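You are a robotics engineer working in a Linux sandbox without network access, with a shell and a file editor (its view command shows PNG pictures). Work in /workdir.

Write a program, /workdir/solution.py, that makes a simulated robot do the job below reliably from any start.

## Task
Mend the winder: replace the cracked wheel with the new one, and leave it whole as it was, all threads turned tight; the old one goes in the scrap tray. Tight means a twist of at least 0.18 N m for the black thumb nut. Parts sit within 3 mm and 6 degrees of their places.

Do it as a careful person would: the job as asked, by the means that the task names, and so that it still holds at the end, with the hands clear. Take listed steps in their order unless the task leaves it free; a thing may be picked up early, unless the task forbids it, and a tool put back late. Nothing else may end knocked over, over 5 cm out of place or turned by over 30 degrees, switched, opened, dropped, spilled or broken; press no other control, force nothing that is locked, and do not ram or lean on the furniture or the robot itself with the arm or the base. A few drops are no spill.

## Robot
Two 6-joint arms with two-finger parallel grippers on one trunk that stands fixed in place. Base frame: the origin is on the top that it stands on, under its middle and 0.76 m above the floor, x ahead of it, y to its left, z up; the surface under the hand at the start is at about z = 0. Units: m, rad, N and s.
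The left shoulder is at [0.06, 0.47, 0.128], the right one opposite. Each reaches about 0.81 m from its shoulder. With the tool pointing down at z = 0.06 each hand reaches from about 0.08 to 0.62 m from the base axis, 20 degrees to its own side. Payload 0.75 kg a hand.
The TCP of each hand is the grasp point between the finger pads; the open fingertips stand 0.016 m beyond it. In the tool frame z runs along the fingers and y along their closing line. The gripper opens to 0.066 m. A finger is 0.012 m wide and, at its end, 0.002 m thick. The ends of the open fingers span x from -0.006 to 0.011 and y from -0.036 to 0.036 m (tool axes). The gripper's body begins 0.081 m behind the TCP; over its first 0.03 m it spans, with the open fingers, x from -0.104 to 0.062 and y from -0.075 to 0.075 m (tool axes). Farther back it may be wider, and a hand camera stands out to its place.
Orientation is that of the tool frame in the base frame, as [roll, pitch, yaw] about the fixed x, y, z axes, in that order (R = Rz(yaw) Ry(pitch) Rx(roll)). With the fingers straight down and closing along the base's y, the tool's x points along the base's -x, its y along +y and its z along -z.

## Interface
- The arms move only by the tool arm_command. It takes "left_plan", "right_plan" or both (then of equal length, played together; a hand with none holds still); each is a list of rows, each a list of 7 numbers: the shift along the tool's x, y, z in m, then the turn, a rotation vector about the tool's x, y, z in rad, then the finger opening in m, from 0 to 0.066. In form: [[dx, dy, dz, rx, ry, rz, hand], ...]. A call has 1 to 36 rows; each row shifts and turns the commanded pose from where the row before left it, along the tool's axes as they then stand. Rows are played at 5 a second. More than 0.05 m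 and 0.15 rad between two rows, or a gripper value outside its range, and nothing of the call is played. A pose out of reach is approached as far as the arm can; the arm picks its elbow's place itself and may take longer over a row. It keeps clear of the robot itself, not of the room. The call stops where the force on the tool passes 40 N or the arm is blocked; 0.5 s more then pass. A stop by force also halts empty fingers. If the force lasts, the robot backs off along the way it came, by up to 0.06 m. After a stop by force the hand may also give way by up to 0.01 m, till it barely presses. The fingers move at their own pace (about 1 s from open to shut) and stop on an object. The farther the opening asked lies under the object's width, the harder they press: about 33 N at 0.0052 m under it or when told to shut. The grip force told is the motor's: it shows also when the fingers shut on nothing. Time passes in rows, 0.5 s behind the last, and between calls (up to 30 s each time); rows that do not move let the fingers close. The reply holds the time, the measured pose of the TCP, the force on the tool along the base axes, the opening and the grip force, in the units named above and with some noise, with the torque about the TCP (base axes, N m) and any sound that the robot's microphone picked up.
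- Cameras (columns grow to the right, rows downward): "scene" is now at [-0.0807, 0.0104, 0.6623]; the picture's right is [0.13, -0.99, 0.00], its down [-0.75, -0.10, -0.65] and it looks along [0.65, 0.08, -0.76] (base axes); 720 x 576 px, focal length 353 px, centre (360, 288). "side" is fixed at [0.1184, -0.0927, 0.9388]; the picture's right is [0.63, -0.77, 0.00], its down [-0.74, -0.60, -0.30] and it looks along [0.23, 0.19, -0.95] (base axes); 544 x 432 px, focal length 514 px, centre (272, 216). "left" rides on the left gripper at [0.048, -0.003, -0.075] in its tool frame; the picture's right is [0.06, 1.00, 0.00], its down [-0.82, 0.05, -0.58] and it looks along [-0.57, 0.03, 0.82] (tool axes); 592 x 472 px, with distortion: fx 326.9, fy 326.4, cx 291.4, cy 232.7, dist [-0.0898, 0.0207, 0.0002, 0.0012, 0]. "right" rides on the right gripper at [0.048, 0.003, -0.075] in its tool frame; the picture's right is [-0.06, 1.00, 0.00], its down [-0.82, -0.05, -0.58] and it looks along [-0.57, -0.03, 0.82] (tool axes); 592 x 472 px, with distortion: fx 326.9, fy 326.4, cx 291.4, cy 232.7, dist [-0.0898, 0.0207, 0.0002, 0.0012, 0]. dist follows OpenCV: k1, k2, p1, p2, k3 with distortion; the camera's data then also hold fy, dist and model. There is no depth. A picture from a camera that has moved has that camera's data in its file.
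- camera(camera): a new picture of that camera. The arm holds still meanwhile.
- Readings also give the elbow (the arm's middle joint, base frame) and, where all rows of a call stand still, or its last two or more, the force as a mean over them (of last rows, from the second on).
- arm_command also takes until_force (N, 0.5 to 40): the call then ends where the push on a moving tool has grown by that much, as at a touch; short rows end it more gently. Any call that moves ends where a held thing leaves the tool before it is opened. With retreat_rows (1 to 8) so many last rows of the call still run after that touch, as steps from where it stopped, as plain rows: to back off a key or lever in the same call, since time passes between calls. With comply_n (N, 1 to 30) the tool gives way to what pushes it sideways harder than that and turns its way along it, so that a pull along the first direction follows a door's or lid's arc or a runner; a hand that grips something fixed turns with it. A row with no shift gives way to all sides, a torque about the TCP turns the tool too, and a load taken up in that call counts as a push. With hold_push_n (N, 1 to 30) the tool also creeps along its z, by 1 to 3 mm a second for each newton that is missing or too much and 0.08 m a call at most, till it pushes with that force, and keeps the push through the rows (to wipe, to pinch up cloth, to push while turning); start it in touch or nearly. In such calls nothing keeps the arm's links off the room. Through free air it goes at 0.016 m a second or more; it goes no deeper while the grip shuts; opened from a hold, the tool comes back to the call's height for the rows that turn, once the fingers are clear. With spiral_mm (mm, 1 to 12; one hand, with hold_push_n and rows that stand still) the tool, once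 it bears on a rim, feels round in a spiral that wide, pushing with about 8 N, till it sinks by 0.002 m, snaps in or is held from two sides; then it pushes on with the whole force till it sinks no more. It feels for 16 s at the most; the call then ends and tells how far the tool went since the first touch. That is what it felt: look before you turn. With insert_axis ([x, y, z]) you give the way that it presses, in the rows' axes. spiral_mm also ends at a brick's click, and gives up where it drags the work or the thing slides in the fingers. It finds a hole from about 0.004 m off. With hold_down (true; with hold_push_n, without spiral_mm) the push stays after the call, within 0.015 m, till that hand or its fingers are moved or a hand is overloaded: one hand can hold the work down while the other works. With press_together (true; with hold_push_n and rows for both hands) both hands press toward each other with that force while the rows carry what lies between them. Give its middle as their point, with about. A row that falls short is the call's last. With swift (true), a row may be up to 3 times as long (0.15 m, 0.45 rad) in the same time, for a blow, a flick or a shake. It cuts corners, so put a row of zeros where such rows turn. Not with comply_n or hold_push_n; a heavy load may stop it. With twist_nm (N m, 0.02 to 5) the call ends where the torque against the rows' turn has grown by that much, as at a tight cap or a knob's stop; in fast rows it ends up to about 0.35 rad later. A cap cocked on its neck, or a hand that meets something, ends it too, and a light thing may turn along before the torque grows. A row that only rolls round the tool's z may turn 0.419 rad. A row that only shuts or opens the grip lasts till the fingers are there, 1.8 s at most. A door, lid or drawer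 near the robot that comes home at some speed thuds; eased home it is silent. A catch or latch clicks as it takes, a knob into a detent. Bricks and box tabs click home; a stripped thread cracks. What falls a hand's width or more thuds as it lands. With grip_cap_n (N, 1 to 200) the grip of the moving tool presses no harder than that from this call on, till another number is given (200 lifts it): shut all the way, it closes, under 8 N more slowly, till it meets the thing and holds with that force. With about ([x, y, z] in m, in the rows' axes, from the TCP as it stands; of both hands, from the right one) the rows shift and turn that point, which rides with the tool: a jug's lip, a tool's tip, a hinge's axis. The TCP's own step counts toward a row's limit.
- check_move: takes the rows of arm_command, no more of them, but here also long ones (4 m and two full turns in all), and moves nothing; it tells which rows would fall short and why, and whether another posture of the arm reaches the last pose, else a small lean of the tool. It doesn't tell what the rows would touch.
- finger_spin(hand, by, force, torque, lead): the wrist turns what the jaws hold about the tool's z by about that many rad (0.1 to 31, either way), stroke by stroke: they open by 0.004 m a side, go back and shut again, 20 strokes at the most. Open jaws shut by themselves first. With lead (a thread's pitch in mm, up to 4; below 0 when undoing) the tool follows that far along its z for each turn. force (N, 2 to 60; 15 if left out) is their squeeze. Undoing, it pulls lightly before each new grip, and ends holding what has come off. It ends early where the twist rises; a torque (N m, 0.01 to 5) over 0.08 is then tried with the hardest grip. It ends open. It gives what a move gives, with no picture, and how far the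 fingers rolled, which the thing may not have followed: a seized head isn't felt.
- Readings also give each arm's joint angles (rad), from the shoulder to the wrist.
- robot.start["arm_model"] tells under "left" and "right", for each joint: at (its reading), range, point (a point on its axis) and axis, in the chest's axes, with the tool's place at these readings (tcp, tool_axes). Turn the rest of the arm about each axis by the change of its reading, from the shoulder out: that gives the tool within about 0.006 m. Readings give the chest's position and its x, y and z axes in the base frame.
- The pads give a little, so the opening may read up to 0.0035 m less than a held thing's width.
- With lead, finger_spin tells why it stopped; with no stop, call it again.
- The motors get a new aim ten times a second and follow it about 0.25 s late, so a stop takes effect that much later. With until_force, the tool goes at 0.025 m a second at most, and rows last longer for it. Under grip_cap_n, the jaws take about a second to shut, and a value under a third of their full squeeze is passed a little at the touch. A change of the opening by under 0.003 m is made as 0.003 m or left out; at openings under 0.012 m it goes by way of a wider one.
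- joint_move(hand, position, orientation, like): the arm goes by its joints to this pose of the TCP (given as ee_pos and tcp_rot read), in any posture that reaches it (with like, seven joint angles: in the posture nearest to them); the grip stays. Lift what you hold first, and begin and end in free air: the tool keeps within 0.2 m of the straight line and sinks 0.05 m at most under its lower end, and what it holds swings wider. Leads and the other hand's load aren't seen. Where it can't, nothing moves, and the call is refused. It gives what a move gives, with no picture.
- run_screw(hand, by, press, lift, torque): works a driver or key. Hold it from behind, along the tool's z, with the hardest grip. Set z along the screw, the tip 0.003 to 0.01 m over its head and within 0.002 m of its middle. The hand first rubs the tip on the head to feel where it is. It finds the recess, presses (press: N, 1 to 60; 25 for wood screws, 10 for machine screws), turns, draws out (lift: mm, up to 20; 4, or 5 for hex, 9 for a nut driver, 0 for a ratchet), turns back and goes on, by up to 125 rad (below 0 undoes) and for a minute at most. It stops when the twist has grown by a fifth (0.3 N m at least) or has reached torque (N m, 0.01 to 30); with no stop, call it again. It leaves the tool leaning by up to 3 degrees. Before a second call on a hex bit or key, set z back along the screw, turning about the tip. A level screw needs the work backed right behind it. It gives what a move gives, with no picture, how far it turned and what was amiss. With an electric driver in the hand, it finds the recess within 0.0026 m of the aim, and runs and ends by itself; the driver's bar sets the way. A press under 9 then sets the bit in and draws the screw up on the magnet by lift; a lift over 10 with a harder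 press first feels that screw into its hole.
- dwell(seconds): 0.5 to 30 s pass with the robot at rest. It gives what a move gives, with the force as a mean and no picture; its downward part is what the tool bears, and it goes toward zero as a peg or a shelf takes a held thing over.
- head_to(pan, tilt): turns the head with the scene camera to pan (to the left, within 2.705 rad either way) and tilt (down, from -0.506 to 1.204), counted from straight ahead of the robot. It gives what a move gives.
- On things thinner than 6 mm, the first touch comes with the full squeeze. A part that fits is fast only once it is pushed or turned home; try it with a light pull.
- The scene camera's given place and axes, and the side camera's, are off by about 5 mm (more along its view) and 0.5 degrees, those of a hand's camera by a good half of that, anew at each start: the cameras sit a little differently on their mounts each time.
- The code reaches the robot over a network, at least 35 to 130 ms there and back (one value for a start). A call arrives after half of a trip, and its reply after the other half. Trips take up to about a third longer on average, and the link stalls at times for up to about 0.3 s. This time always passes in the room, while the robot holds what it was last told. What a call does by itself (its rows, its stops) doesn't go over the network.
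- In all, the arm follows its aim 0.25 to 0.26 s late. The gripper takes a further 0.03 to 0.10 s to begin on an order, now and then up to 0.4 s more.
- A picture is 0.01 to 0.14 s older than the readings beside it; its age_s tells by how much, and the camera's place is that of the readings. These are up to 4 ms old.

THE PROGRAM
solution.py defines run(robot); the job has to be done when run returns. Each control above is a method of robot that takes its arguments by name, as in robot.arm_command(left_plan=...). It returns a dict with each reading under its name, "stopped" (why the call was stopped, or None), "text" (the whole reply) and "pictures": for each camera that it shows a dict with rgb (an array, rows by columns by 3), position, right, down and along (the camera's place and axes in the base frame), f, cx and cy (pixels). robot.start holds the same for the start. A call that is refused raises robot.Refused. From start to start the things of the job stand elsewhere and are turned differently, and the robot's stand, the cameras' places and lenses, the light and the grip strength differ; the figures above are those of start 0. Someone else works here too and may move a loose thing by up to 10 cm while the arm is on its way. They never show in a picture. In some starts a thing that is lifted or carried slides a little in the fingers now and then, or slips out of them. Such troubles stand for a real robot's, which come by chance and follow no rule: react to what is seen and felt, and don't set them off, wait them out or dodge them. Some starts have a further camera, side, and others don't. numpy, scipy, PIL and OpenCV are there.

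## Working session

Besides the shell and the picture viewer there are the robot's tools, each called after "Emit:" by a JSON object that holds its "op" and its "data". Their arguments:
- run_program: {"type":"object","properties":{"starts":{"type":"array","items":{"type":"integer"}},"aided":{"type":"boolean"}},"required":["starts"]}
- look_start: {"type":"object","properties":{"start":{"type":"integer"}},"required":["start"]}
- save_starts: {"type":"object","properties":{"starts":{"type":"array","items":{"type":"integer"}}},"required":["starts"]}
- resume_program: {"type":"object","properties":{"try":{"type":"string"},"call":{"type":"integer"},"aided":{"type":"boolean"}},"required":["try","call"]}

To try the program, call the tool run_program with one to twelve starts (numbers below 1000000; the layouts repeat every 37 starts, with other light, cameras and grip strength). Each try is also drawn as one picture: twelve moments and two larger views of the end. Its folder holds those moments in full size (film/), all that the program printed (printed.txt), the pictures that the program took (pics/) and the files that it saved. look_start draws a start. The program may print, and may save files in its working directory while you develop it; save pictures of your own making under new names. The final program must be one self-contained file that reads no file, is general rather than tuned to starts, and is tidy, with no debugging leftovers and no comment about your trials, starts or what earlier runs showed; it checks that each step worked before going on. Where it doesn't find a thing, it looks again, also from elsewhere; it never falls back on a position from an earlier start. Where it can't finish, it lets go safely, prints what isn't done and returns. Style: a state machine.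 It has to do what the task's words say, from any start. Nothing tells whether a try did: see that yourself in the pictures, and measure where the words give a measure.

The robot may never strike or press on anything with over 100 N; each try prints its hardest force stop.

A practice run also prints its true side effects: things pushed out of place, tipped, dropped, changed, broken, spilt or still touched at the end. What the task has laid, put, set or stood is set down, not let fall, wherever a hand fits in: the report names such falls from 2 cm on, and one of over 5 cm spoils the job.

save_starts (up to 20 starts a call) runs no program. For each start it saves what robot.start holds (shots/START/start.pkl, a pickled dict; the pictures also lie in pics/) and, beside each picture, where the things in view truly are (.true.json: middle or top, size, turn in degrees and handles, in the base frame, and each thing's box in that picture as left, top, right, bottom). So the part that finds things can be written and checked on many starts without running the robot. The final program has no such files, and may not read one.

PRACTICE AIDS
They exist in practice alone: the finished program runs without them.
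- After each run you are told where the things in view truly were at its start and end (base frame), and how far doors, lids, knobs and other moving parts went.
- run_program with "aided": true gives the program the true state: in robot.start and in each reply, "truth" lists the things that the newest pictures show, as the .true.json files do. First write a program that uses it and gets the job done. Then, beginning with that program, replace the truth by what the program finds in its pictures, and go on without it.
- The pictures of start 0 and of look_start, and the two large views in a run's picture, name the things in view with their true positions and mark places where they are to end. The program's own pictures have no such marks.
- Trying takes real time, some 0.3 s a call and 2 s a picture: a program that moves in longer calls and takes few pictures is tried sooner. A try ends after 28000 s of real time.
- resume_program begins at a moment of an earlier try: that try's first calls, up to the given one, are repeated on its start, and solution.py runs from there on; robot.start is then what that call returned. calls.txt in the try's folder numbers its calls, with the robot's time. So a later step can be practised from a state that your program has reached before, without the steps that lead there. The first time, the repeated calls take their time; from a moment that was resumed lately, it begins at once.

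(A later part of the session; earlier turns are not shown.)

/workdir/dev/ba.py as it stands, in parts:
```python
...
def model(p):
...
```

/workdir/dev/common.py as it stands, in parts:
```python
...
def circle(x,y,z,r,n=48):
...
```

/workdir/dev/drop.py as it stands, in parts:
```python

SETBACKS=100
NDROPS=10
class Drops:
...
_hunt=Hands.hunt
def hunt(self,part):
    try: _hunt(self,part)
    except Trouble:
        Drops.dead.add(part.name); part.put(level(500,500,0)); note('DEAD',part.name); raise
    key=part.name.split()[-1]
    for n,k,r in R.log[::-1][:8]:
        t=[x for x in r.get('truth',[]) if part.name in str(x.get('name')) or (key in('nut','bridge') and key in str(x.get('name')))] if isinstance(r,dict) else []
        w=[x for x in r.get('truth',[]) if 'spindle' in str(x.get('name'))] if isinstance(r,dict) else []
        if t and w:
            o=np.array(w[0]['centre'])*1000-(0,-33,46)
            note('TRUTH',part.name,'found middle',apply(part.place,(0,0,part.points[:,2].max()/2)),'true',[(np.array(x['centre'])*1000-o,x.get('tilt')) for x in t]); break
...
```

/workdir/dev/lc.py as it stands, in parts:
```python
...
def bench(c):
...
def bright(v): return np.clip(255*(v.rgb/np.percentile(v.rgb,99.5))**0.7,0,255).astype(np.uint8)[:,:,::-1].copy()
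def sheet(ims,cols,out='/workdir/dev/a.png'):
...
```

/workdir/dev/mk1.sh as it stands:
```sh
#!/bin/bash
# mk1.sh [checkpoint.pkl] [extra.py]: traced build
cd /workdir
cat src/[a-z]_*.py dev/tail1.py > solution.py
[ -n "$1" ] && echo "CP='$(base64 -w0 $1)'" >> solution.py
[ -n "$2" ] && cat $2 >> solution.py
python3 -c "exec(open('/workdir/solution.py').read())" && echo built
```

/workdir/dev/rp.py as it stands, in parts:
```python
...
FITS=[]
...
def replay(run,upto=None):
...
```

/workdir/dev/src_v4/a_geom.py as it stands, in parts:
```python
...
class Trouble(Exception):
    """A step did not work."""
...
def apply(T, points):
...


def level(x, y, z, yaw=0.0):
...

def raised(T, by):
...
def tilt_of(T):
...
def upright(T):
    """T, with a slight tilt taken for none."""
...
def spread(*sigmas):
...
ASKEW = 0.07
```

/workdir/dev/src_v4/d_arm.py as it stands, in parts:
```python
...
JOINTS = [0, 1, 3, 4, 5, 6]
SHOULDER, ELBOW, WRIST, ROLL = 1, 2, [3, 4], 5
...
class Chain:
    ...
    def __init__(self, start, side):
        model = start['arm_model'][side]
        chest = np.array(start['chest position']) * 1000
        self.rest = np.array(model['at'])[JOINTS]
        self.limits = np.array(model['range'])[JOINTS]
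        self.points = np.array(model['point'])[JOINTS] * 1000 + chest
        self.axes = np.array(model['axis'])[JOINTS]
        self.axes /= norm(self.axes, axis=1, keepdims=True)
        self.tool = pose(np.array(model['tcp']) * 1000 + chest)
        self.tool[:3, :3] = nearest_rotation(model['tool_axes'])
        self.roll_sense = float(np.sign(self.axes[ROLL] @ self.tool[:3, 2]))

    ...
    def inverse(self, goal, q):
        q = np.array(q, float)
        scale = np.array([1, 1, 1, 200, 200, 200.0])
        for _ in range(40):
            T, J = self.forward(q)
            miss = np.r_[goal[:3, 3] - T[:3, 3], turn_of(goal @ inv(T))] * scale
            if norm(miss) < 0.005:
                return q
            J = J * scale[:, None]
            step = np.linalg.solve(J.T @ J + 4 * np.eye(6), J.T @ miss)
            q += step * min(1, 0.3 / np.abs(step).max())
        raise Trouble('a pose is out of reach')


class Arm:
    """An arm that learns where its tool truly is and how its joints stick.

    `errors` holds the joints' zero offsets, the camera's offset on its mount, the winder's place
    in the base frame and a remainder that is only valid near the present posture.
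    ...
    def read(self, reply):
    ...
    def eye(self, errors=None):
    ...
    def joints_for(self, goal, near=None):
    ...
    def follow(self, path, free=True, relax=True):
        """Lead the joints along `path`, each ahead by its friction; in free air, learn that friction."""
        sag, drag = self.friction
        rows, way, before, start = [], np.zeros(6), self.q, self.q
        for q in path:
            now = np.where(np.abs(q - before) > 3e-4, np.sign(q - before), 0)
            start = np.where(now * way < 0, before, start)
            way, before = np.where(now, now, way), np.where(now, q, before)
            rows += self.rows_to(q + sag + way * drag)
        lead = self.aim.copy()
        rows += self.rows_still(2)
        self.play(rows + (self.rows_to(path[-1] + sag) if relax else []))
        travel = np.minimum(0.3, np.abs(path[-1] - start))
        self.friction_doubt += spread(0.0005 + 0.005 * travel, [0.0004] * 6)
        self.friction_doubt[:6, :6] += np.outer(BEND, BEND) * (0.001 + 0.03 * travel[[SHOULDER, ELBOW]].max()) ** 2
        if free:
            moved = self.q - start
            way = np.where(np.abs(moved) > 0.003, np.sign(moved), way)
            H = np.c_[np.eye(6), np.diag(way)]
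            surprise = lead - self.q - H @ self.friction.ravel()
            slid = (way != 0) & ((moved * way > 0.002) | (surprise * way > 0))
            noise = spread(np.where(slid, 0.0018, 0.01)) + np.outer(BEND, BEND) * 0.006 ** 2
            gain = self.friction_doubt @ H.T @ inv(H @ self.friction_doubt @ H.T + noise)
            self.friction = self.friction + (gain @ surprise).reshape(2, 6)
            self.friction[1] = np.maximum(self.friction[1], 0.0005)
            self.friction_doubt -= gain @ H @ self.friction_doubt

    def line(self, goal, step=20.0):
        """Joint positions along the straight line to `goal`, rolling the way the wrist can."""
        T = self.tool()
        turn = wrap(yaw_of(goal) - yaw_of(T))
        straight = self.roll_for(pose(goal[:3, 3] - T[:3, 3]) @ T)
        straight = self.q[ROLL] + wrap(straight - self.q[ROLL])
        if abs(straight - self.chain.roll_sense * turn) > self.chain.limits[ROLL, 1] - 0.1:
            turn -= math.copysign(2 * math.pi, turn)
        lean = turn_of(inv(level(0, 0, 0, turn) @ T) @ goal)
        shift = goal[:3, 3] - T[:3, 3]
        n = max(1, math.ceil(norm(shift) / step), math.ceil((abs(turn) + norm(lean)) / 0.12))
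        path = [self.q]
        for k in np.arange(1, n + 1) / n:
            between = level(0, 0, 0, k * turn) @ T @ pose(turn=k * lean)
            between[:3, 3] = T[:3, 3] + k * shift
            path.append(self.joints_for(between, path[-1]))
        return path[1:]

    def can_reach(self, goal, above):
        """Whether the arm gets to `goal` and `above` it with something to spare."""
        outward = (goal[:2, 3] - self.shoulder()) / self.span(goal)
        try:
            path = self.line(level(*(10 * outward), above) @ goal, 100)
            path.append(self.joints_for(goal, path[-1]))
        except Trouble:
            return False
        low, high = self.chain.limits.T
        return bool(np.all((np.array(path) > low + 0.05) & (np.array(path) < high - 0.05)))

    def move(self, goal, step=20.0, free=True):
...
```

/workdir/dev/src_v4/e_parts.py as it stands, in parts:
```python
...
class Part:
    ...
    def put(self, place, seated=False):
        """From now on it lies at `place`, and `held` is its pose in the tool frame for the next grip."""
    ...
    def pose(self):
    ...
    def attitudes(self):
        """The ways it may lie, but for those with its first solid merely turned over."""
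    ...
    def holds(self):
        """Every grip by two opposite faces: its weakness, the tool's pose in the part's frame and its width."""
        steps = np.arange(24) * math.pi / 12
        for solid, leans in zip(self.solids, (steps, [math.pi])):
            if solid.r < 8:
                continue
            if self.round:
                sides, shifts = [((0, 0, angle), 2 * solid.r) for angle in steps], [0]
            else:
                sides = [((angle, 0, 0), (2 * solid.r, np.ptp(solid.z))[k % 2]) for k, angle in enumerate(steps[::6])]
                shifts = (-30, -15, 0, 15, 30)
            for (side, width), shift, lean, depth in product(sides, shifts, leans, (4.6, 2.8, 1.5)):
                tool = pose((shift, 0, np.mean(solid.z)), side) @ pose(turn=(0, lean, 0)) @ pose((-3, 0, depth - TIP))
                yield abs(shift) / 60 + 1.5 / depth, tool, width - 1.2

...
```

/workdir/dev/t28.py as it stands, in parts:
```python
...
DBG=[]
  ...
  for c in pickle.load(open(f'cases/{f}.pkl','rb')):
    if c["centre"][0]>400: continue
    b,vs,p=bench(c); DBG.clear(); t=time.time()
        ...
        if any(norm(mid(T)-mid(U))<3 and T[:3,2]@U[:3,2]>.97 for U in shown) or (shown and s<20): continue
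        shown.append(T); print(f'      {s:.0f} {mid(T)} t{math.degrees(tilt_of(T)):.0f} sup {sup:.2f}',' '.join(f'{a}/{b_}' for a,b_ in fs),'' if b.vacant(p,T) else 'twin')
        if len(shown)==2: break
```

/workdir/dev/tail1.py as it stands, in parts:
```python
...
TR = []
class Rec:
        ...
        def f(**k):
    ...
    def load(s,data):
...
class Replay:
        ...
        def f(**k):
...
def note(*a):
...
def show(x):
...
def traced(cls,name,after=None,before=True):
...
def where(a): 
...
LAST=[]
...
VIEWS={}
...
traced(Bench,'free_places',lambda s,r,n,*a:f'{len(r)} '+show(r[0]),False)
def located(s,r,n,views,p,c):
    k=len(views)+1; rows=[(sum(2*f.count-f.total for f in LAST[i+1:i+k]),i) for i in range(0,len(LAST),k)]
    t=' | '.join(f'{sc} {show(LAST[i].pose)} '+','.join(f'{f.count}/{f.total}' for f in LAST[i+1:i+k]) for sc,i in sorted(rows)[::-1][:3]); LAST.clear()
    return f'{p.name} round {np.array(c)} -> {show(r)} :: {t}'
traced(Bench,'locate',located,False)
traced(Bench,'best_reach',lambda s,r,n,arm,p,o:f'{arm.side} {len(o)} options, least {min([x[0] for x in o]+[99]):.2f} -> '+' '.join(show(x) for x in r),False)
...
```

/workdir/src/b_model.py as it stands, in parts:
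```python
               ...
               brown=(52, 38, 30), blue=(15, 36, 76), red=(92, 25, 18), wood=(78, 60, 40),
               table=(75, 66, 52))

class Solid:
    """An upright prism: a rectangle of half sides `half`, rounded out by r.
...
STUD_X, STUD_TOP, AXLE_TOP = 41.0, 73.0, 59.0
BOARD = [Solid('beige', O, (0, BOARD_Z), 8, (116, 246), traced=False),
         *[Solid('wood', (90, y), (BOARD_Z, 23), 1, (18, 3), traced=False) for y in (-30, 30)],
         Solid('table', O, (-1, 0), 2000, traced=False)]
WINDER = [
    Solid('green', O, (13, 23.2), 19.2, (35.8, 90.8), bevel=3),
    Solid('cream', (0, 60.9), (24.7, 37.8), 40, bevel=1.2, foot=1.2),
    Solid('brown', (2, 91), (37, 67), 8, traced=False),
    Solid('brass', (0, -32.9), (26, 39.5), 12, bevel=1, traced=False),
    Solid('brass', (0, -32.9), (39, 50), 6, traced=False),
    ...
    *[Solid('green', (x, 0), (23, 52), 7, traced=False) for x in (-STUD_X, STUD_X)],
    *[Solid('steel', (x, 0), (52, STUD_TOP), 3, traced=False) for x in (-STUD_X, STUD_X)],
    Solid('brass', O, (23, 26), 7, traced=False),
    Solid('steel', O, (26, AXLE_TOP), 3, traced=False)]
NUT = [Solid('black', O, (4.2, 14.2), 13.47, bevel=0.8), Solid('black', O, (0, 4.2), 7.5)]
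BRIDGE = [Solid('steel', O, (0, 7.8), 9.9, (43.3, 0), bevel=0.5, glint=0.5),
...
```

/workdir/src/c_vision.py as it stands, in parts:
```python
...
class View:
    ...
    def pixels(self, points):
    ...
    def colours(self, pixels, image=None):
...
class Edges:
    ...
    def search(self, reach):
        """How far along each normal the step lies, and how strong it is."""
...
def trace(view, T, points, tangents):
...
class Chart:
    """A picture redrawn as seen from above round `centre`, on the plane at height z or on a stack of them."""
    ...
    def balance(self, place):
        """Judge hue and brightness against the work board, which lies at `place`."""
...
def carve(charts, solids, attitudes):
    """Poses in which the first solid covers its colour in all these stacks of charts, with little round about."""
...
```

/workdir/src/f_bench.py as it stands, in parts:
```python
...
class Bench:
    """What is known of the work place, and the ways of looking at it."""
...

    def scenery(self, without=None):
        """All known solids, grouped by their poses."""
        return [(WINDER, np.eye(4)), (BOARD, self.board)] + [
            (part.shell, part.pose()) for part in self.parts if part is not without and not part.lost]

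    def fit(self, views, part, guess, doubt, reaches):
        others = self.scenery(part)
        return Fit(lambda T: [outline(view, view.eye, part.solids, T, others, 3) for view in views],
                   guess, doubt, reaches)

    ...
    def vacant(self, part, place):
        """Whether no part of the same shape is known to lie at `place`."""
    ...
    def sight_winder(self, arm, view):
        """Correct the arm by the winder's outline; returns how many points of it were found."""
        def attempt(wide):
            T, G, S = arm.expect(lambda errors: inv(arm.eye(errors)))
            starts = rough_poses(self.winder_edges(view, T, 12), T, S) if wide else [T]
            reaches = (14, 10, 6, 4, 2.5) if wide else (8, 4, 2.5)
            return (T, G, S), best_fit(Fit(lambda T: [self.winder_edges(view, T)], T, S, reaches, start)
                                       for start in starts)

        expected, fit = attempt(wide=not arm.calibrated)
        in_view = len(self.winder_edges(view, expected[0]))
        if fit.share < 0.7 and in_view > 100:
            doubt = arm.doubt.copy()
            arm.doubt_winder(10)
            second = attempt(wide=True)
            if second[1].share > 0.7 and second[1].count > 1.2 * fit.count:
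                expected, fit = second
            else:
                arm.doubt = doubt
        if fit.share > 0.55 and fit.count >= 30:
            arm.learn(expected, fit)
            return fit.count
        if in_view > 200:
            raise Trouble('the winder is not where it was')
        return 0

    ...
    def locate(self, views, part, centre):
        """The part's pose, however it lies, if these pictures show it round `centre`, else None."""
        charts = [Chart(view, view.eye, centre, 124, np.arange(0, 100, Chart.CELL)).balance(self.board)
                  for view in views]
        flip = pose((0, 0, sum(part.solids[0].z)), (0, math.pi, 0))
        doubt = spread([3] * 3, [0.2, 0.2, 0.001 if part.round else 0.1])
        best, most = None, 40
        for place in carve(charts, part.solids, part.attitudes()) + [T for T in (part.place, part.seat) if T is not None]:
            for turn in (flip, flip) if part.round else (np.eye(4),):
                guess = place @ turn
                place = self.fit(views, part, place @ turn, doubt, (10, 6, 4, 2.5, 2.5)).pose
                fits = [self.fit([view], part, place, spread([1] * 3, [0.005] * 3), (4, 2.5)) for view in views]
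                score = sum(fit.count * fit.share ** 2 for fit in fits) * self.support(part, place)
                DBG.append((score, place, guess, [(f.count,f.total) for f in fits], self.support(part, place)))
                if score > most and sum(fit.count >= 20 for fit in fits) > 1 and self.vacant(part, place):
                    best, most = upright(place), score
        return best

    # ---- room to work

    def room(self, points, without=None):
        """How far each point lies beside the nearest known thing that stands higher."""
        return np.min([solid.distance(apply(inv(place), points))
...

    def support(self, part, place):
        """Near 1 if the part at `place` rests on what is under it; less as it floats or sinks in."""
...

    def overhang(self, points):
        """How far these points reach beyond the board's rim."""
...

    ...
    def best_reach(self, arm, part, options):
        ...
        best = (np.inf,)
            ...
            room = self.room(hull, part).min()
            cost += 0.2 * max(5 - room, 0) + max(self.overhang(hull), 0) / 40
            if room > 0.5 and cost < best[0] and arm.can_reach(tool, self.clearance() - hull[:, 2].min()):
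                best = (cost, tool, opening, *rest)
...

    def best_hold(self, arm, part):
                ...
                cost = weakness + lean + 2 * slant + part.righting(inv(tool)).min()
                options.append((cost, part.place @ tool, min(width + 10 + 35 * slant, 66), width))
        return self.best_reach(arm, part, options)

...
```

View /workdir/dev/a.png

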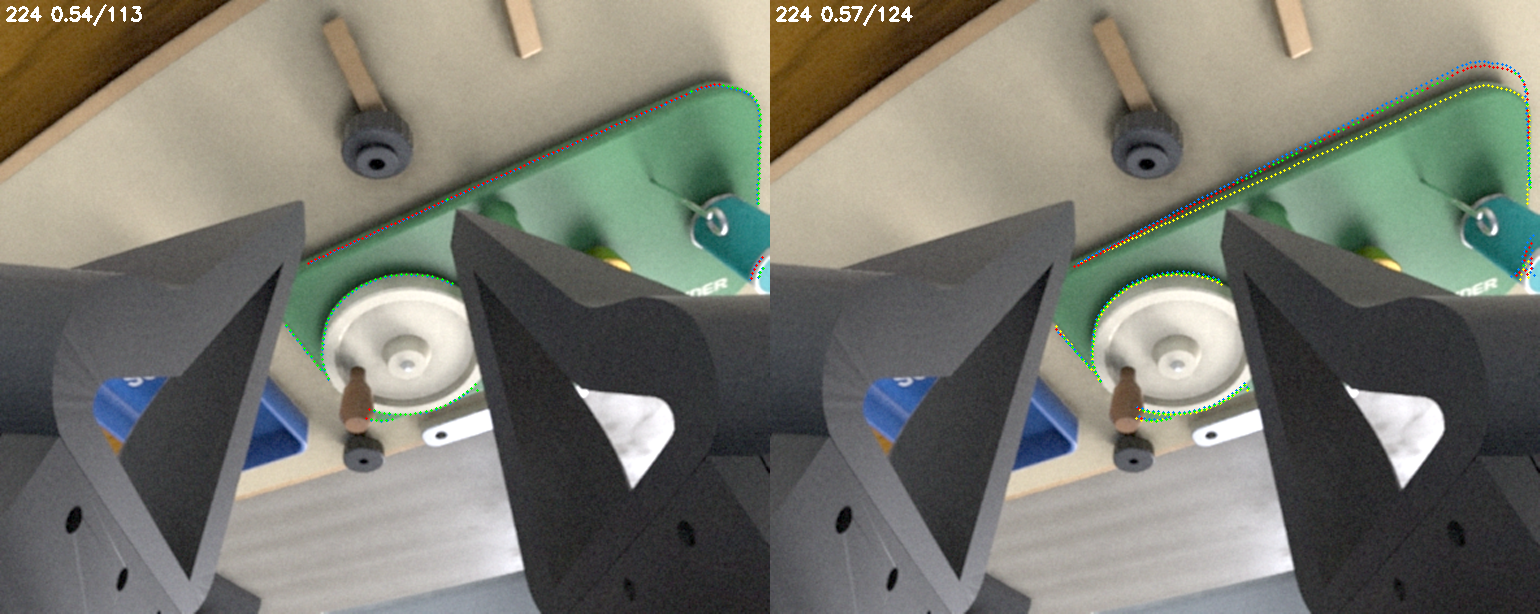

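```bash
cd /workdir; python3 - <<'E'
def sub(p,a,b):
    s=open(p).read(); assert s.count(a)==1,(p,a,s.count(a)); open(p,'w').write(s.replace(a,b))
p='src/f_bench.py'
sub(p,"        if in_view > 200:\n","        if in_view > 200 and fit.share < 0.35:\n")
sub(p,'''    def scenery(self, without=None):
        """All known solids, grouped by their poses."""
        return [(WINDER, np.eye(4)), (BOARD, self.board)] + [''','''    def scenery(self, without=None, lowered=0):
        """All known solids, grouped by their poses; a `lowered` board hides nothing that seems to sink into it."""
        return [(WINDER, np.eye(4)), (BOARD, raised(self.board, -lowered))] + [''')
sub(p,"        others = self.scenery(part)\n","        others = self.scenery(part, lowered=4)\n")
s=open(p).read()
i=s.index('        flip = pose((0, 0, sum('); j=s.index('    # ---- room to work')
s=s[:i]+'''        guesses = [raised(T, self.lift(part, T)) for T in carve(charts, part.solids, part.attitudes())]
        flip = pose((0, 0, sum(part.solids[0].z)), (0, math.pi, 0))
        doubt = spread([3] * 3, [0.2, 0.2, 0.001 if part.round else 0.1])
        best, most = None, 35
        for place in guesses + [T for T in (part.place, part.seat) if T is not None]:
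            for turn in (flip, flip) if part.round else (np.eye(4),):
                guess = place @ turn
                place = self.fit(views, part, place @ turn, doubt, (10, 6, 4, 2.5, 2.5)).pose
                fits = [self.fit([view], part, place, spread([1] * 3, [0.005] * 3), (4, 2.5)) for view in views]
                lift = self.lift(part, place)
                score = sum(fit.count * fit.share ** 2 for fit in fits) * (0.3 + 0.7 * math.exp(-((lift - 1) / 5) ** 2))
                DBG.append((score, place, guess, [(f.count,f.total) for f in fits], lift))
                if score > most and sum(fit.count >= 20 for fit in fits) > 1 and self.vacant(part, place):
                    best, most = upright(raised(place, lift * (abs(lift) < 4))), score
        return best

'''+s[j:]
i=s.index('    def support('); j=s.index('    def overhang(')
s=s[:i]+'''    def lift(self, part, place):
        """How much higher the part would rest on what is under it."""
        lifts = np.arange(-15, 15, 0.5)
        room = self.room(apply(place, part.points) + np.outer(lifts, (0, 0, 1))[:, None], part).min(1)
        return lifts[np.argmax(np.r_[room[:-1] > -2, True])]

'''+s[j:]
open(p,'w').write(s)
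sub(p,'''            cost += 0.2 * max(5 - room, 0) + max(self.overhang(hull), 0) / 40
            if room > 0.5 and''','''            cost += 0.2 * max(5 - room, 0) + max(0.5 - room, 0) + max(self.overhang(hull), 0) / 40
            if room > -1.5 and''')
sub(p,'''                options.append((cost, part.place @ tool, min(width + 10 + 35 * slant, 66), width))
''','''                options += [(cost + 8 / play, part.place @ tool, min(width + play + 35 * slant, 66), width)
                            for play in (10, 6)]
''')
sub('src/e_parts.py',"shifts = (-30, -15, 0, 15, 30)","shifts = (-40, -20, 0, 20, 40)")
p='src/d_arm.py'
sub(p,"""        self.limits = np.array(model['range'])[JOINTS]
""","""        self.limits = np.array(model['range'])[JOINTS]
        self.limits[WRIST[1], 0] = 0.3  # a straight wrist is singular
""")
sub(p,'''    def line(self, goal, step=20.0):
        """Joint positions along the straight line to `goal`, rolling the way the wrist can."""''','''    def line(self, goal, step=20.0):
        """Joint positions along the straight line to `goal`, rolling the way the wrist can."""''')
sub(p,'''            path.append(self.joints_for(between, path[-1]))
        return path[1:]
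''','''            path.append(self.joints_for(between, path[-1]))
        if np.any(self.chain.slack(path) < np.minimum(self.chain.slack([self.q]) - 0.1, 0)):
            raise Trouble('a joint would pass its end')
        return path[1:]
''')
sub(p,'''        low, high = self.chain.limits.T
        return bool(np.all((np.array(path) > low + 0.05) & (np.array(path) < high - 0.05)))
''','''        return self.chain.slack(path).min() > 0.1
''')
sub(p,'''        raise Trouble('a pose is out of reach')

''','''        raise Trouble('a pose is out of reach')

    def slack(self, path):
        """How near each joint comes to one of its ends along `path`."""
        return np.minimum(path - self.limits[:, 0], self.limits[:, 1] - path).min(0)

''')
sub(p,"""            noise = spread(np.where(slid, 0.0018, 0.01))""","""            noise = spread(np.where(np.abs(surprise) > 0.08, 10, np.where(slid, 0.0018, 0.01)))
            noise +=""")
sub(p,"noise += + np.outer","noise += np.outer")
E
cd dev; sed -i 's/sup {sup:.2f}/lift {sup:.1f}/' t28.py
(python3 t28.py 023_start41 > o1.txt) & python3 t28.py 023_start40 021_start8 > o2.txt; wait; cat o1.txt o2.txt | cut -c1-110 | awk '/^[0-9]/{n=0} {if(n++<2)printf "%s%s", (n==1?"\n":" | "), $0}' | tr -s ' '
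```

```text
222 far nut [61. 36.] 11s true [89. 32. 22.]t150 | 127 [90. 31.4 20.1] t169 lift 0.5 49/54 44/47 40/51 44/59 
241 far nut [86. 34.] 12s true [89. 32. 22.]t150 | 119 [89.6 31.8 16.6] t10 lift 1.0 47/58 45/49 42/49 39/55 
273 far nut [ 49. 125.] 12s true [ 50. 122. 16.]t180 | 40 [ 49.9 123.8 16.4] t172 lift 1.5 28/46 36/50 27/51 22/52 
290 far nut [ 50. 124.] 11s true [ 50. 122. 16.]t180 | 46 [ 49.8 123.5 15.1] t170 lift 3.0 34/48 36/50 27/51 28/51 
321 far nut [ 84. 123.] 11s true [ 86. 122. 16.]t180 | 127 [ 85.4 122.5 14.8] t179 lift 1.5 34/52 39/51 51/51 47/51 
353 far nut [ 69. 141.] 10s true [ 72. 130. 16.]t180 NONE | 22 [ 63.6 226.7 25.1] t107 lift -1.0 0/0 33/59 12/46 27/39 
395 far nut [ 84. 120.] 10s true [ 83. 121. 16.]t180 | 120 [ 83.7 121.2 14.2] t179 lift 2.5 45/49 50/51 38/51 38/51 
438 far nut [ 57. 132.] 9s true [ 56. 122. 16.]t180 | 81 [ 57.1 122.9 14.6] t174 lift 3.0 35/58 33/53 44/50 44/53 
480 new wheel [ -9. -40.] 12s true [-100. -81. 22.]t0 | 346 [-101.1 -79.9 22.6] t2 lift 0.0 145/145 0/0 141/143 83/88 
488 new wheel [-100. -80.] 14s true [-100. -81. 22.]t0 | 421 [-100.3 -79.9 23.3] t1 lift -1.0 118/121 120/124 127/127 124/127 
496 new wheel [ 26. -192.] 10s true [-100. -81. 22.]t0 NONE | 9 [-91. -83.5 29.5] t67 lift 2.0 0/0 0/0 0/0 28/50 
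511 new wheel [ 26. 188.] 11s true [-100. -81. 22.]t0 NONE | 7 [ 42.5 263.8 21.1] t75 lift 1.0 7/50 26/77 0/0 32/93 
556 bridge [-73. 25.] 21s true [-74. 24. 13.]t0 | 364 [-72.9 25.2 14.6] t8 lift 0.0 167/193 155/180 137/179 120/178 
607 near nut [-68. 77.] 10s true [ 56. 122. 16.]t180 | 113 [-69.8 88.3 21.6] t67 lift 1.0 41/47 42/48 38/49 39/47 
622 near nut [-72. -72.] 9s true [ 56. 122. 16.]t180 NONE | 26 [-68.5 -72. 19.3] t18 lift -1.0 26/53 32/51 18/43 23/43 
630 near nut [26. -2.] 9s true [ 56. 122. 16.]t180 | 40 [-70.7 90.5 19.6] t44 lift 1.0 0/0 16/30 54/67 0/0 
638 near nut [ 26. -192.] 9s true [ 56. 122. 16.]t180 NONE | 8 [ 59.2 -105.2 31.1] t73 lift 1.5 0/0 0/0 18/37 23/57 
647 near nut [ 26. 188.] 9s true [ 56. 122. 16.]t180 NONE | 18 [ 57.4 136. 32.8] t81 lift -2.0 17/42 11/24 19/25 18/30 
205 cracked wheel [ 2. 199.] 14s true [ 2. 194. 26.]t0 | 247 [ 2.4 193.5 24.9] t0 lift -2.0 127/134 19/126 115/129 122/130 
213 cracked wheel [26. -2.] 14s true [ 2. 194. 26.]t0 | 82 [ 2.9 194.1 25.1] t4 lift -1.0 34/34 0/0 0/0 68/74 
228 cracked wheel [ 26. -192.] 15s true [ 2. 194. 26.]t0 NONE | 32 [ 2.6 199.6 23.3] t4 lift 0.5 0/0 0/0 38/41 0/0 
262 cracked wheel [26. -2.] 13s true [ 2. 194. 26.]t0 NONE | 14 [-3.8 69.1 70.5] t116 lift 4.0 11/40 32/56 38/112 22/65 
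277 cracked wheel [ 26. -192.] 13s true [ 2. 194. 26.]t0 NONE | 14 [ -12.8 -183.5 9.3] t157 lift 14.5 33/45 30/50 33/47 15/39 
286 cracked wheel [ 26. 188.] 13s true [ 2. 194. 26.]t0 | 330 [ 3.1 194.1 25.4] t0 lift -2.5 121/130 144/144 123/137 117/124 
320 cracked wheel [26. -2.] 11s true [ 2. 194. 26.]t0 NONE | 7 [ 8.7 71.2 71.8] t67 lift 7.0 19/86 23/43 42/105 11/79 
335 cracked wheel [ 26. -192.] 13s true [ 2. 194. 26.]t0 NONE | 19 [ -17.2 -185.9 17.7] t10 lift 14.5 34/44 24/35 31/43 28/36 
362 new wheel [ 62. -172.] 14s true [ 63. -172. 22.]t0 | 470 [ 61.8 -171.6 20.5] t0 lift 1.5 119/122 119/122 124/124 123/123 
182 bridge [-88. 30.] 20s true | 398 [-87. 32.2 13.6] t3 lift 0.0 163/178 138/175 156/181 128/172 
```

```bash
cd /workdir; python3 - <<'E'
p='src/f_bench.py'
s=open(p).read()
i=s.index('        flip = pose((0, 0, sum('); j=s.index('    # ---- room to work')
s=s[:i]+'''        flip = pose((0, 0, sum(part.solids[0].z)), (0, math.pi, 0))
        best, most = None, 35
        for place in guesses + [T for T in (part.place, part.seat) if T is not None]:
            for turn in (flip, flip) if part.round else (np.eye(4),):
                place, score = self.appraise(views, part, place @ turn)
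                if score > most and self.vacant(part, place):
                    best, most = upright(place), score
        return best

    def appraise(self, views, part, guess):
        """The part's pose near `guess`, and how well the pictures show it resting there."""
        flat = math.sin(tilt_of(guess)) < ASKEW
        doubt = spread([3] * 3, [0.005 if flat else 0.2] * 2, 0.001 if part.round else 0.1)
        place = self.fit(views, part, guess, doubt, (10, 6, 4, 2.5, 2.5)).pose
        fits = [self.fit([view], part, place, spread([1] * 3, [0.005] * 3), (4, 2.5)) for view in views]
        lift = self.lift(part, place)
        score = sum(fit.count * fit.share ** 2 for fit in fits) * (sum(fit.count >= 20 for fit in fits) > 1)
        score *= (0.3 + 0.7 * math.exp(-((lift - 1) / 5) ** 2)) * (1.2 if flat else 1)
        return raised(place, lift * (abs(lift) < 4)), score

'''+s[j:]
open(p,'w').write(s)
E
cd dev; python3 - <<'E'
s=open('t28.py').read()
s=s.replace("DBG=[]\n","""DBG=[]
_ap=Bench.appraise
def ap(s,v,p,g):
    T,sc=_ap(s,v,p,g); DBG.append((sc,T,g,[],s.lift(p,T))); return T,sc
Bench.appraise=ap
""")
open('t28.py','w').write(s)
s=open('tail1.py').read()
i=s.index('def located('); j=s.index("traced(Bench,'locate'")
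s=s[:i]+'''APP=[]
traced(Bench,'appraise',lambda s,r,n,*a:(APP.append(r),LAST.clear()) and None,False)
def located(s,r,n,views,p,c):
    t=' | '.join(f'{sc:.0f} {show(T)}' for T,sc in sorted(APP,key=lambda a:-a[1])[:4]); APP.clear()
    return f'{p.name} round {np.array(c)} -> {show(r)} :: {t}'
'''+s[j:]
open('tail1.py','w').write(s)
s=open('drop.py').read()
s=s.replace('''    try: _hunt(self,part)
    except Trouble:
        Drops.dead.add(part.name); part.put(level(500,500,0)); note('DEAD',part.name); raise
''','''    if part.name in Drops.dead: return
    try: _hunt(self,part)
    except Trouble:
        Drops.dead.add(part.name); note('DEAD',part.name); raise
''').replace("SETBACKS=100","SETBACKS=30")
open('drop.py','w').write(s)
E
(python3 t28.py 023_start41 > o1.txt) & python3 t28.py 023_start40 021_start8 > o2.txt; wait; cat o1.txt o2.txt | cut -c1-110 | awk '/^[0-9]/{n=0} {if(n++<3)printf "%s%s", (n==1?"\n":" | "), $0}' | tr -s ' ' | sed 's/lift [-0-9.]*//g' | grep -v "NONE | [0-9] " ; cd ..; dev/mk1.sh "" dev/drop.py
```

```text
222 far nut [61. 36.] 13s true [89. 32. 22.]t150 | 139 [90.1 31.7 16.3] t0  | 52 [90.9 31.6 17.4] t37  
241 far nut [86. 34.] 12s true [89. 32. 22.]t150 | 119 [89.7 31.7 16.1] t0  | 115 [90. 31.3 22.6] t166  
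273 far nut [ 49. 125.] 10s true [ 50. 122. 16.]t180 | 67 [ 49.2 122.9 16.2] t180  | 39 [ 49.4 123.3 10.5] t0  
290 far nut [ 50. 124.] 10s true [ 50. 122. 16.]t180 | 64 [ 49. 122.2 16.2] t0  | 61 [ 49.7 123.3 16.4] t180  
321 far nut [ 84. 123.] 11s true [ 86. 122. 16.]t180 | 153 [ 85.4 122.5 16.3] t180  | 103 [ 85.4 122.5 11.2] t0  
353 far nut [ 69. 141.] 10s true [ 72. 130. 16.]t180 NONE | 23 [ 63.9 231.4 23.4] t75  | 22 [ 63.6 226.7 24.1] t107  
395 far nut [ 84. 120.] 11s true [ 83. 121. 16.]t180 | 147 [ 83.7 121.2 16.2] t180  | 92 [ 83.7 121.2 10.7] t0  
438 far nut [ 57. 132.] 11s true [ 56. 122. 16.]t180 | 114 [ 56.8 122.8 16.3] t180  | 77 [ 56.7 122.7 11.8] t0  
480 new wheel [ -9. -40.] 15s true [-100. -81. 22.]t0 | 346 [-101.1 -79.9 22.6] t2  | 73 [-101.4 -80. 8.9] t180  
488 new wheel [-100. -80.] 16s true [-100. -81. 22.]t0 | 474 [-100.3 -79.9 21.7] t0  | 107 [-100.5 -80. 9. ] t180  
556 bridge [-73. 25.] 24s true [-74. 24. 13.]t0 | 282 [-73.1 26.1 19.4] t28  | 252 [-73.1 25.2 13.1] t0  
607 near nut [-68. 77.] 13s true [ 56. 122. 16.]t180 | 113 [-69.8 88.3 22.6] t67  | 37 [-70.3 90.6 21.6] t50  
622 near nut [-72. -72.] 12s true [ 56. 122. 16.]t180 NONE | 31 [-68.7 -71.8 18.2] t16  | 24 [-68.9 -71.3 18.9] t25  
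205 cracked wheel [ 2. 199.] 16s true [ 2. 194. 26.]t0 | 317 [ 2.4 193.5 23.3] t1  | 86 [ 2.4 193.5 10.7] t180  
213 cracked wheel [26. -2.] 14s true [ 2. 194. 26.]t0 | 82 [ 2.9 194.1 24.1] t4  
228 cracked wheel [ 26. -192.] 13s true [ 2. 194. 26.]t0 NONE | 14 [ -9.1 -188.3 39.8] t0  
262 cracked wheel [26. -2.] 12s true [ 2. 194. 26.]t0 NONE | 14 [-3.8 69.1 70.5] t116  
277 cracked wheel [ 26. -192.] 13s true [ 2. 194. 26.]t0 NONE | 14 [ -12.8 -183.5 9.3] t157  
286 cracked wheel [ 26. 188.] 13s true [ 2. 194. 26.]t0 | 389 [ 3.1 194.1 22.9] t0  | 117 [ 3.1 194.1 11.2] t180  
335 cracked wheel [ 26. -192.] 15s true [ 2. 194. 26.]t0 NONE | 19 [ -17.2 -185.9 17.7] t10  
362 new wheel [ 62. -172.] 16s true [ 63. -172. 22.]t0 | 559 [ 61.8 -171.6 22. ] t0  | 106 [ 61.8 -171.5 6.4] t180  
182 bridge [-88. 30.] 23s true | 660 [-87.1 32.1 13.3] t0  | 254 [-86.5 32.5 17.7] t26  
built
```

```bash
cd /workdir/dev; cat > t31.py <<'E'
exec(open('lc.py').read())
C={c['call']:c for c in pickle.load(open(f'cases/023_start41.pkl','rb'))}
ims=[]
for k,mid,hole in ((290,(49.7,123,16),23.2),(241,(89.5,32,21),27),(556,(-73,25,13),0)):
    b,vs,p=bench(C[k])
    for v in vs:
        u=v.pixels(apply(inv(v.eye),[mid]))[0]; h=40 if hole else 100
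        im=cv2.getRectSubPix(bright(v),(2*h,2*h),tuple(map(float,u))); S=200/h
        im=cv2.resize(im,None,fx=S,fy=S,interpolation=cv2.INTER_CUBIC)
        if k==290:
            a=np.arange(12)*np.pi/6
            for q in v.pixels(apply(inv(v.eye),np.c_[mid[0]+3*np.cos(a),mid[1]+3*np.sin(a),0*a+hole])): cv2.circle(im,tuple(np.round((q-u+h)*S).astype(int)),1,(0,255,255),-1)
            q=v.pixels(apply(inv(v.eye),[(*mid[:2],hole)]))[0]; print(v.colours(q[None]+np.array([[0,0],[0,-9],[0,-16]])).round())
        ims.append(im)
sheet(ims,4)
E
python3 t31.py | tr -d '\n'
```

```text
[[10.  8.  8.] [30. 32. 34.] [17. 17. 20.]][[15. 15. 14.] [34. 36. 38.] [52. 53. 56.]][[ 5.  4.  3.] [32. 33. 37.] [20. 22. 24.]][[ 8.  7.  6.] [36. 36. 38.] [15. 16. 17.]]
```

View /workdir/dev/a.png

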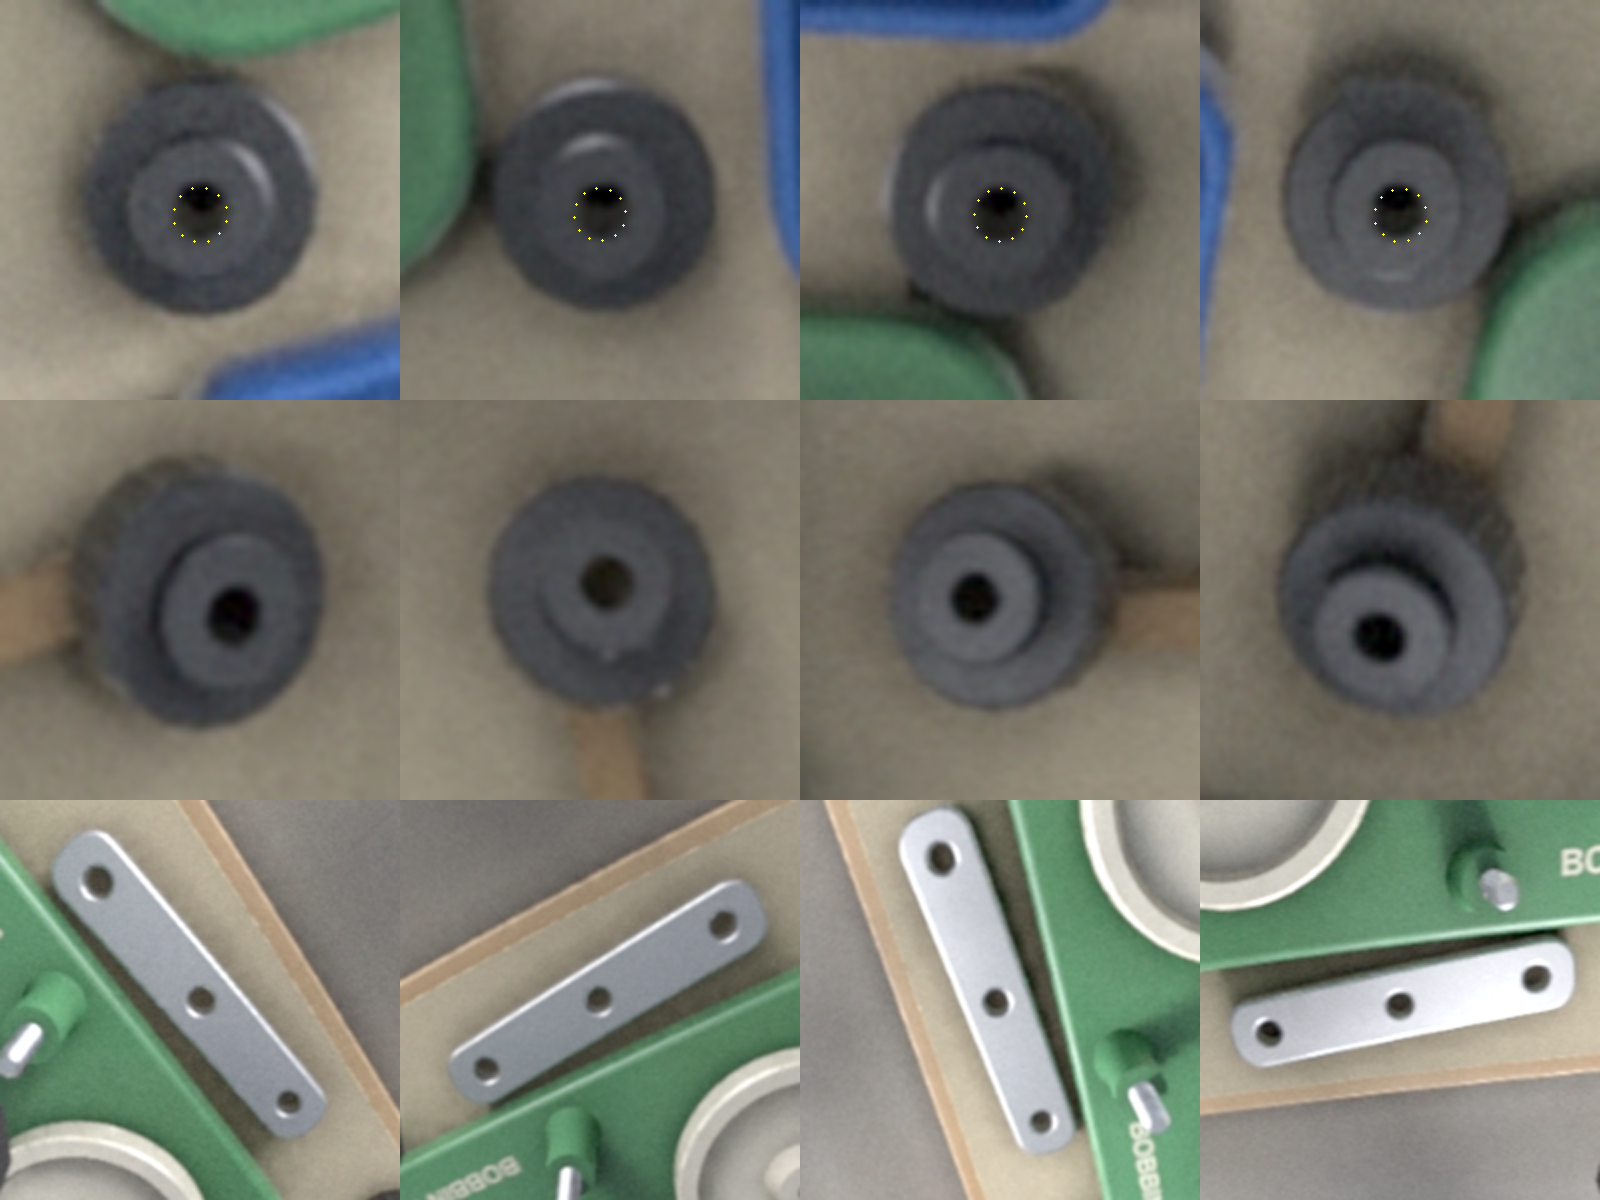

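```bash
cd /workdir; cat > dev/sub.py <<'E'
def sub(p,a,b):
    p='/workdir/src/'+p
    s=open(p).read(); assert s.count(a)==1,(p,a,s.count(a)); open(p,'w').write(s.replace(a,b))
E
python3 - <<'E'
exec(open('dev/sub.py').read())
sub('b_model.py',"NUT = [Solid('black', O, (4.2, 14.2), 13.47, bevel=0.8), Solid('black', O, (0, 4.2), 7.5)]",
"NUT = [Solid('black', O, (4.2, 14.2), 13.47, bevel=0.8), Solid('black', O, (0, 4.2), 7.5),\n       Solid('hole', O, (14.2, 14.3), 2.9), Solid('hole', O, (-0.1, 0), 2.9)]")
sub('b_model.py',"table=(75, 66, 52))","table=(75, 66, 52), hole=(10, 9, 8))")
sub('b_model.py',"(52, STUD_TOP), 3, traced","(52, STUD_TOP + 1.5), 3, traced")
E
cd dev; sed -i 's/if c\["centre"\]\[0\]>400: continue/if c["centre"][0]>400 or not any(k in c["name"] for k in __import__("os").environ.get("K","nut,wheel,bridge").split(",")): continue/' t28.py
(K=nut python3 t28.py 023_start41 > o1.txt) &
cat > t32.py <<'E'
exec(open('rp.py').read())
import re
for run_ in sys.argv[1:]:
    replay(run_); FITS.clear(); VIEWS.clear()
    old=open(f'../runs/{run_}/trace.txt').read().split('\n')
    print(run_,'old',old[-2][:12],'new',TR[-1][:40])
    for L in (old,TR):
        for l in L:
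            if 'sight:' in l and 'nut' in l: print(l.split()[0],*re.findall(r'\d\.\d\d/\d+',l),re.findall(r'\[(.*?)\]',l)[0].split()[2],end=' | ')
        print()
    for L in (old,TR):
        for l in L:
            m=re.search(r'look (\S+) .*gap 2[45].* held \[(.*?)\]',l)
            if m: print(l.split()[0],m[1],','.join(m[2].split()),end=' | ')
        print()
E
python3 t32.py 021_start26 021_start33; wait; cat o1.txt | cut -c1-110 | awk '/^[0-9]/{n=0} {if(n++<3)printf "%s%s", (n==1?"\n":" | "), $0}' | tr -s ' ' | sed 's/lift [-0-9.]*//g' | grep -v "NONE | [0-9] "
```

```text
The far nut is tight, at about 0.32 N m.
The near nut is tight, at about 0.36 N m.
The winder is mended and the cracked wheel lies in the scrap tray.
021_start26 old  620   885 r new  620   885 rest left
76 0.97/77 8.7 | 141 0.80/64 8.4 | 141 0.80/64 8.7 | 141 0.42/28 9. | 141 0.00/9 9.1 | 247 0.80/51 8.8 | 247 0.81/52 9. | 247 0.00/19 9.1 | 247 0.00/13 9.1 | 249 0.74/64 8.4 | 249 0.75/66 8.5 | 249 0.00/15 9.1 | 249 0.00/14 9.1 | 254 0.72/63 8.4 | 254 0.72/63 8.6 | 254 0.00/16 9.2 | 254 0.00/13 9.2 | 439 0.72/58 58.1 | 441 0.76/45 8.2 | 441 0.76/45 8.7 | 441 0.00/18 8.9 | 443 0.80/70 8.3 | 443 0.80/70 8.5 | 443 0.00/4 9.2 | 443 0.42/28 8.8 | 445 0.78/66 8.4 | 445 0.76/65 8.6 | 445 0.00/19 9. | 445 0.35/21 8.9 | 620 0.74/61 59. | 
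76 0.98/93 8.7 | 141 0.78/75 8.4 | 247 0.84/65 8.8 | 249 0.76/81 8.4 | 254 0.73/76 8.4 | 439 0.72/58 58.1 | 441 0.79/56 8.2 | 443 0.76/79 8.3 | 445 0.76/78 8.4 | 620 0.74/61 59. | 
68 1.00/60 -2.5,0.,2.4 | 71 1.00/60 -2.6,0.,2.4 | 133 0.98/63 -1.3,0.1,-0.3 | 136 1.00/64 -1.5,0.1,-0.1 | 258 0.95/60 -1.1,0.,-0.4 | 260 0.89/56 -1.,0.1,-0.3 | 262 0.94/59 -1.1,0.1,-0.2 | 449 1.00/65 0.2,0.,-0.5 | 452 1.00/64 0.2,0.,-0.6 | 455 1.00/64 0.3,0.,-0.6 | 
68 0.80/63 -2.5,0.,2.4 | 71 0.91/72 -2.5,0.1,2.4 | 133 0.76/64 -1.3,0.1,-0.3 | 136 0.76/64 -1.5,0.1,-0.1 | 258 0.76/63 -1.1,0.,-0.4 | 260 0.82/68 -1.,0.1,-0.3 | 262 0.81/68 -1.,0.2,-0.3 | 449 0.84/71 0.2,0.,-0.5 | 452 0.86/72 0.3,0.,-0.6 | 455 0.87/73 0.3,0.,-0.7 | 
021_start33 old  657   943 r new  243   455   line_up: 7 calls miss [-0.5
79 0.88/69 8.2 | 79 0.89/70 8.6 | 79 0.00/12 9.1 | 146 0.74/56 8.6 | 146 0.75/58 8.8 | 146 0.39/23 9. | 146 0.00/5 9.1 | 247 0.78/49 8.3 | 247 0.79/50 8.9 | 247 0.00/14 9.1 | 247 0.00/10 9.3 | 249 0.71/61 8.2 | 249 0.71/61 8.4 | 249 0.00/3 9.1 | 249 0.60/26 9.1 | 252 0.74/64 8.1 | 252 0.73/63 8.4 | 252 0.00/4 9.2 | 252 0.00/17 9.1 | 462 0.77/62 58.6 | 464 0.73/43 8.5 | 464 0.71/42 8.8 | 464 0.52/31 8.9 | 466 0.76/66 8.3 | 466 0.75/65 8.5 | 466 0.00/9 9.1 | 466 0.39/26 8.7 | 468 0.77/65 8.3 | 468 0.77/65 8.5 | 468 0.00/14 9.3 | 468 0.52/31 9. | 657 0.84/69 58.7 | 
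79 0.90/85 8.2 | 146 0.79/72 8.6 | 
71 1.00/59 -2.2,0.2,2.8 | 74 0.98/58 -2.4,0.2,2.9 | 138 1.00/59 -3.,0.1,1.8 | 141 1.00/61 -3.1,0.2,2. | 256 0.95/58 -1.3,0.1,0.4 | 258 0.86/49 -1.2,0.1,0.4 | 263 0.92/56 -1.2,0.1,0.4 | 472 0.98/63 0.2,0.2,-0.4 | 475 0.98/62 0.3,0.1,-0.7 | 477 0.97/61 0.3,0.2,-0.8 | 
71 0.79/62 -2.2,0.2,2.8 | 74 0.91/71 -2.4,0.2,2.9 | 138 0.78/61 -3.,0.1,1.8 | 141 0.79/63 -3.1,0.2,2. | 

222 far nut [61. 36.] 18s true [89. 32. 22.]t150 | 142 [89.3 32.1 19.7] t151  | 98 [90.1 31.7 16.4] t0  
241 far nut [86. 34.] 17s true [89. 32. 22.]t150 | 143 [89.1 32.1 20.1] t150  | 89 [89.6 31.8 17.7] t12  
273 far nut [ 49. 125.] 18s true [ 50. 122. 16.]t180 | 105 [ 49.4 123.3 16.4] t180  | 59 [ 49.4 123.3 10.9] t0  
290 far nut [ 50. 124.] 15s true [ 50. 122. 16.]t180 | 112 [ 49.7 123.2 16.2] t180  | 62 [ 49.8 123.3 11.8] t0  
321 far nut [ 84. 123.] 15s true [ 86. 122. 16.]t180 | 205 [ 85.4 122.5 16.3] t180  | 112 [ 85.4 122.5 11.4] t0  
353 far nut [ 69. 141.] 14s true [ 72. 130. 16.]t180 | 60 [ 73.2 131.8 17.3] t176  | 35 [ 74.8 132.1 18.5] t17  
395 far nut [ 84. 120.] 15s true [ 83. 121. 16.]t180 | 199 [ 83.7 121.2 16.2] t180  | 99 [ 83.8 121.1 10.9] t1  
438 far nut [ 57. 132.] 14s true [ 56. 122. 16.]t180 | 157 [ 56.6 122.7 16.5] t180  | 106 [ 56.8 122.9 12.6] t0  
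607 near nut [-68. 77.] 13s true [ 56. 122. 16.]t180 | 132 [-69.9 88.3 22.8] t67  | 32 [-70.2 90.7 24.2] t120  
622 near nut [-72. -72.] 14s true [ 56. 122. 16.]t180 NONE | 21 [-69.4 -71.7 16.6] t0  
630 near nut [26. -2.] 14s true [ 56. 122. 16.]t180 NONE | 32 [-71.7 92.2 19.8] t39  | 28 [-70.9 92.1 24. ] t106  
647 near nut [ 26. 188.] 14s true [ 56. 122. 16.]t180 NONE | 23 [ 57.1 124.6 19.6] t180  twin
```

```bash
cd /workdir/dev; cat > t29.py <<'E'
exec(open('lc.py').read())
c={c['call']:c for c in pickle.load(open(f'cases/023_start41.pkl','rb'))}[556]
b,vs,p=bench(c)
charts=[Chart(v,v.eye,c['centre'],124,np.arange(0,100,2.)).balance(b.board) for v in vs]
G=[raised(T,b.lift(p,T)) for T in carve(charts,p.solids,p.attitudes())]
for g in [g for g in G if norm(g[:2,3]-(-73,25))<20]+[level(-73,25,9,1.65)]:
  for reaches in ((10,6,4,2.5,2.5),(20,14,10,6,4,2.5)):
    flat=math.sin(tilt_of(g))<ASKEW
    T=b.fit(vs,p,g,spread([3]*3,[0.005 if flat else .2]*2,.1),reaches).pose
    fits=[b.fit([v],p,T,spread([1]*3,[0.005]*3),(4,2.5)) for v in vs]
    print(show(g),'->',show(T),[(f.count,f.total) for f in fits],b.lift(p,T))
E
python3 t29.py
```

```text
[-76.8  32.6  20.6]/1.49/t30 -> [-75.   25.8  15. ]/1.62/t28 [(137, 189), (137, 179), (125, 180), (131, 180)] 1.0
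[-76.8  32.6  20.6]/1.49/t30 -> [-72.6  25.2  10.8]/1.65/t6 [(164, 193), (153, 180), (124, 178), (127, 179)] -0.5
[-73.   32.1  27.2]/1.73/t33 -> [-72.9  27.1  17.5]/1.66/t15 [(141, 196), (134, 188), (136, 182), (102, 180)] -2.0
[-73.   32.1  27.2]/1.73/t33 -> [-71.9  25.4  12. ]/1.65/t14 [(169, 193), (158, 181), (154, 179), (112, 177)] 0.0
[-74.9  33.1   9.1]/1.57/t0 -> [-73.1  25.2  12.2]/1.66/t0 [(152, 194), (143, 181), (113, 181), (141, 179)] -3.0
[-74.9  33.1   9.1]/1.57/t0 -> [-73.1  25.2  12. ]/1.66/t0 [(151, 194), (143, 181), (113, 181), (141, 179)] -2.5
[-76.8  32.1  27.2]/1.41/t33 -> [-77.9  29.9  28. ]/1.35/t39 [(123, 176), (106, 184), (50, 189), (60, 178)] 4.0
[-76.8  32.1  27.2]/1.41/t33 -> [-72.5  25.2  11.1]/1.65/t7 [(166, 193), (155, 180), (132, 178), (121, 178)] -0.5
[-73.  25.   9.]/1.65/t0 -> [-73.1  25.1  12.1]/1.66/t0 [(151, 194), (143, 181), (113, 181), (141, 179)] -2.5
[-73.  25.   9.]/1.65/t0 -> [-73.1  25.1  12. ]/1.66/t0 [(151, 194), (143, 181), (116, 180), (141, 179)] -2.5
```

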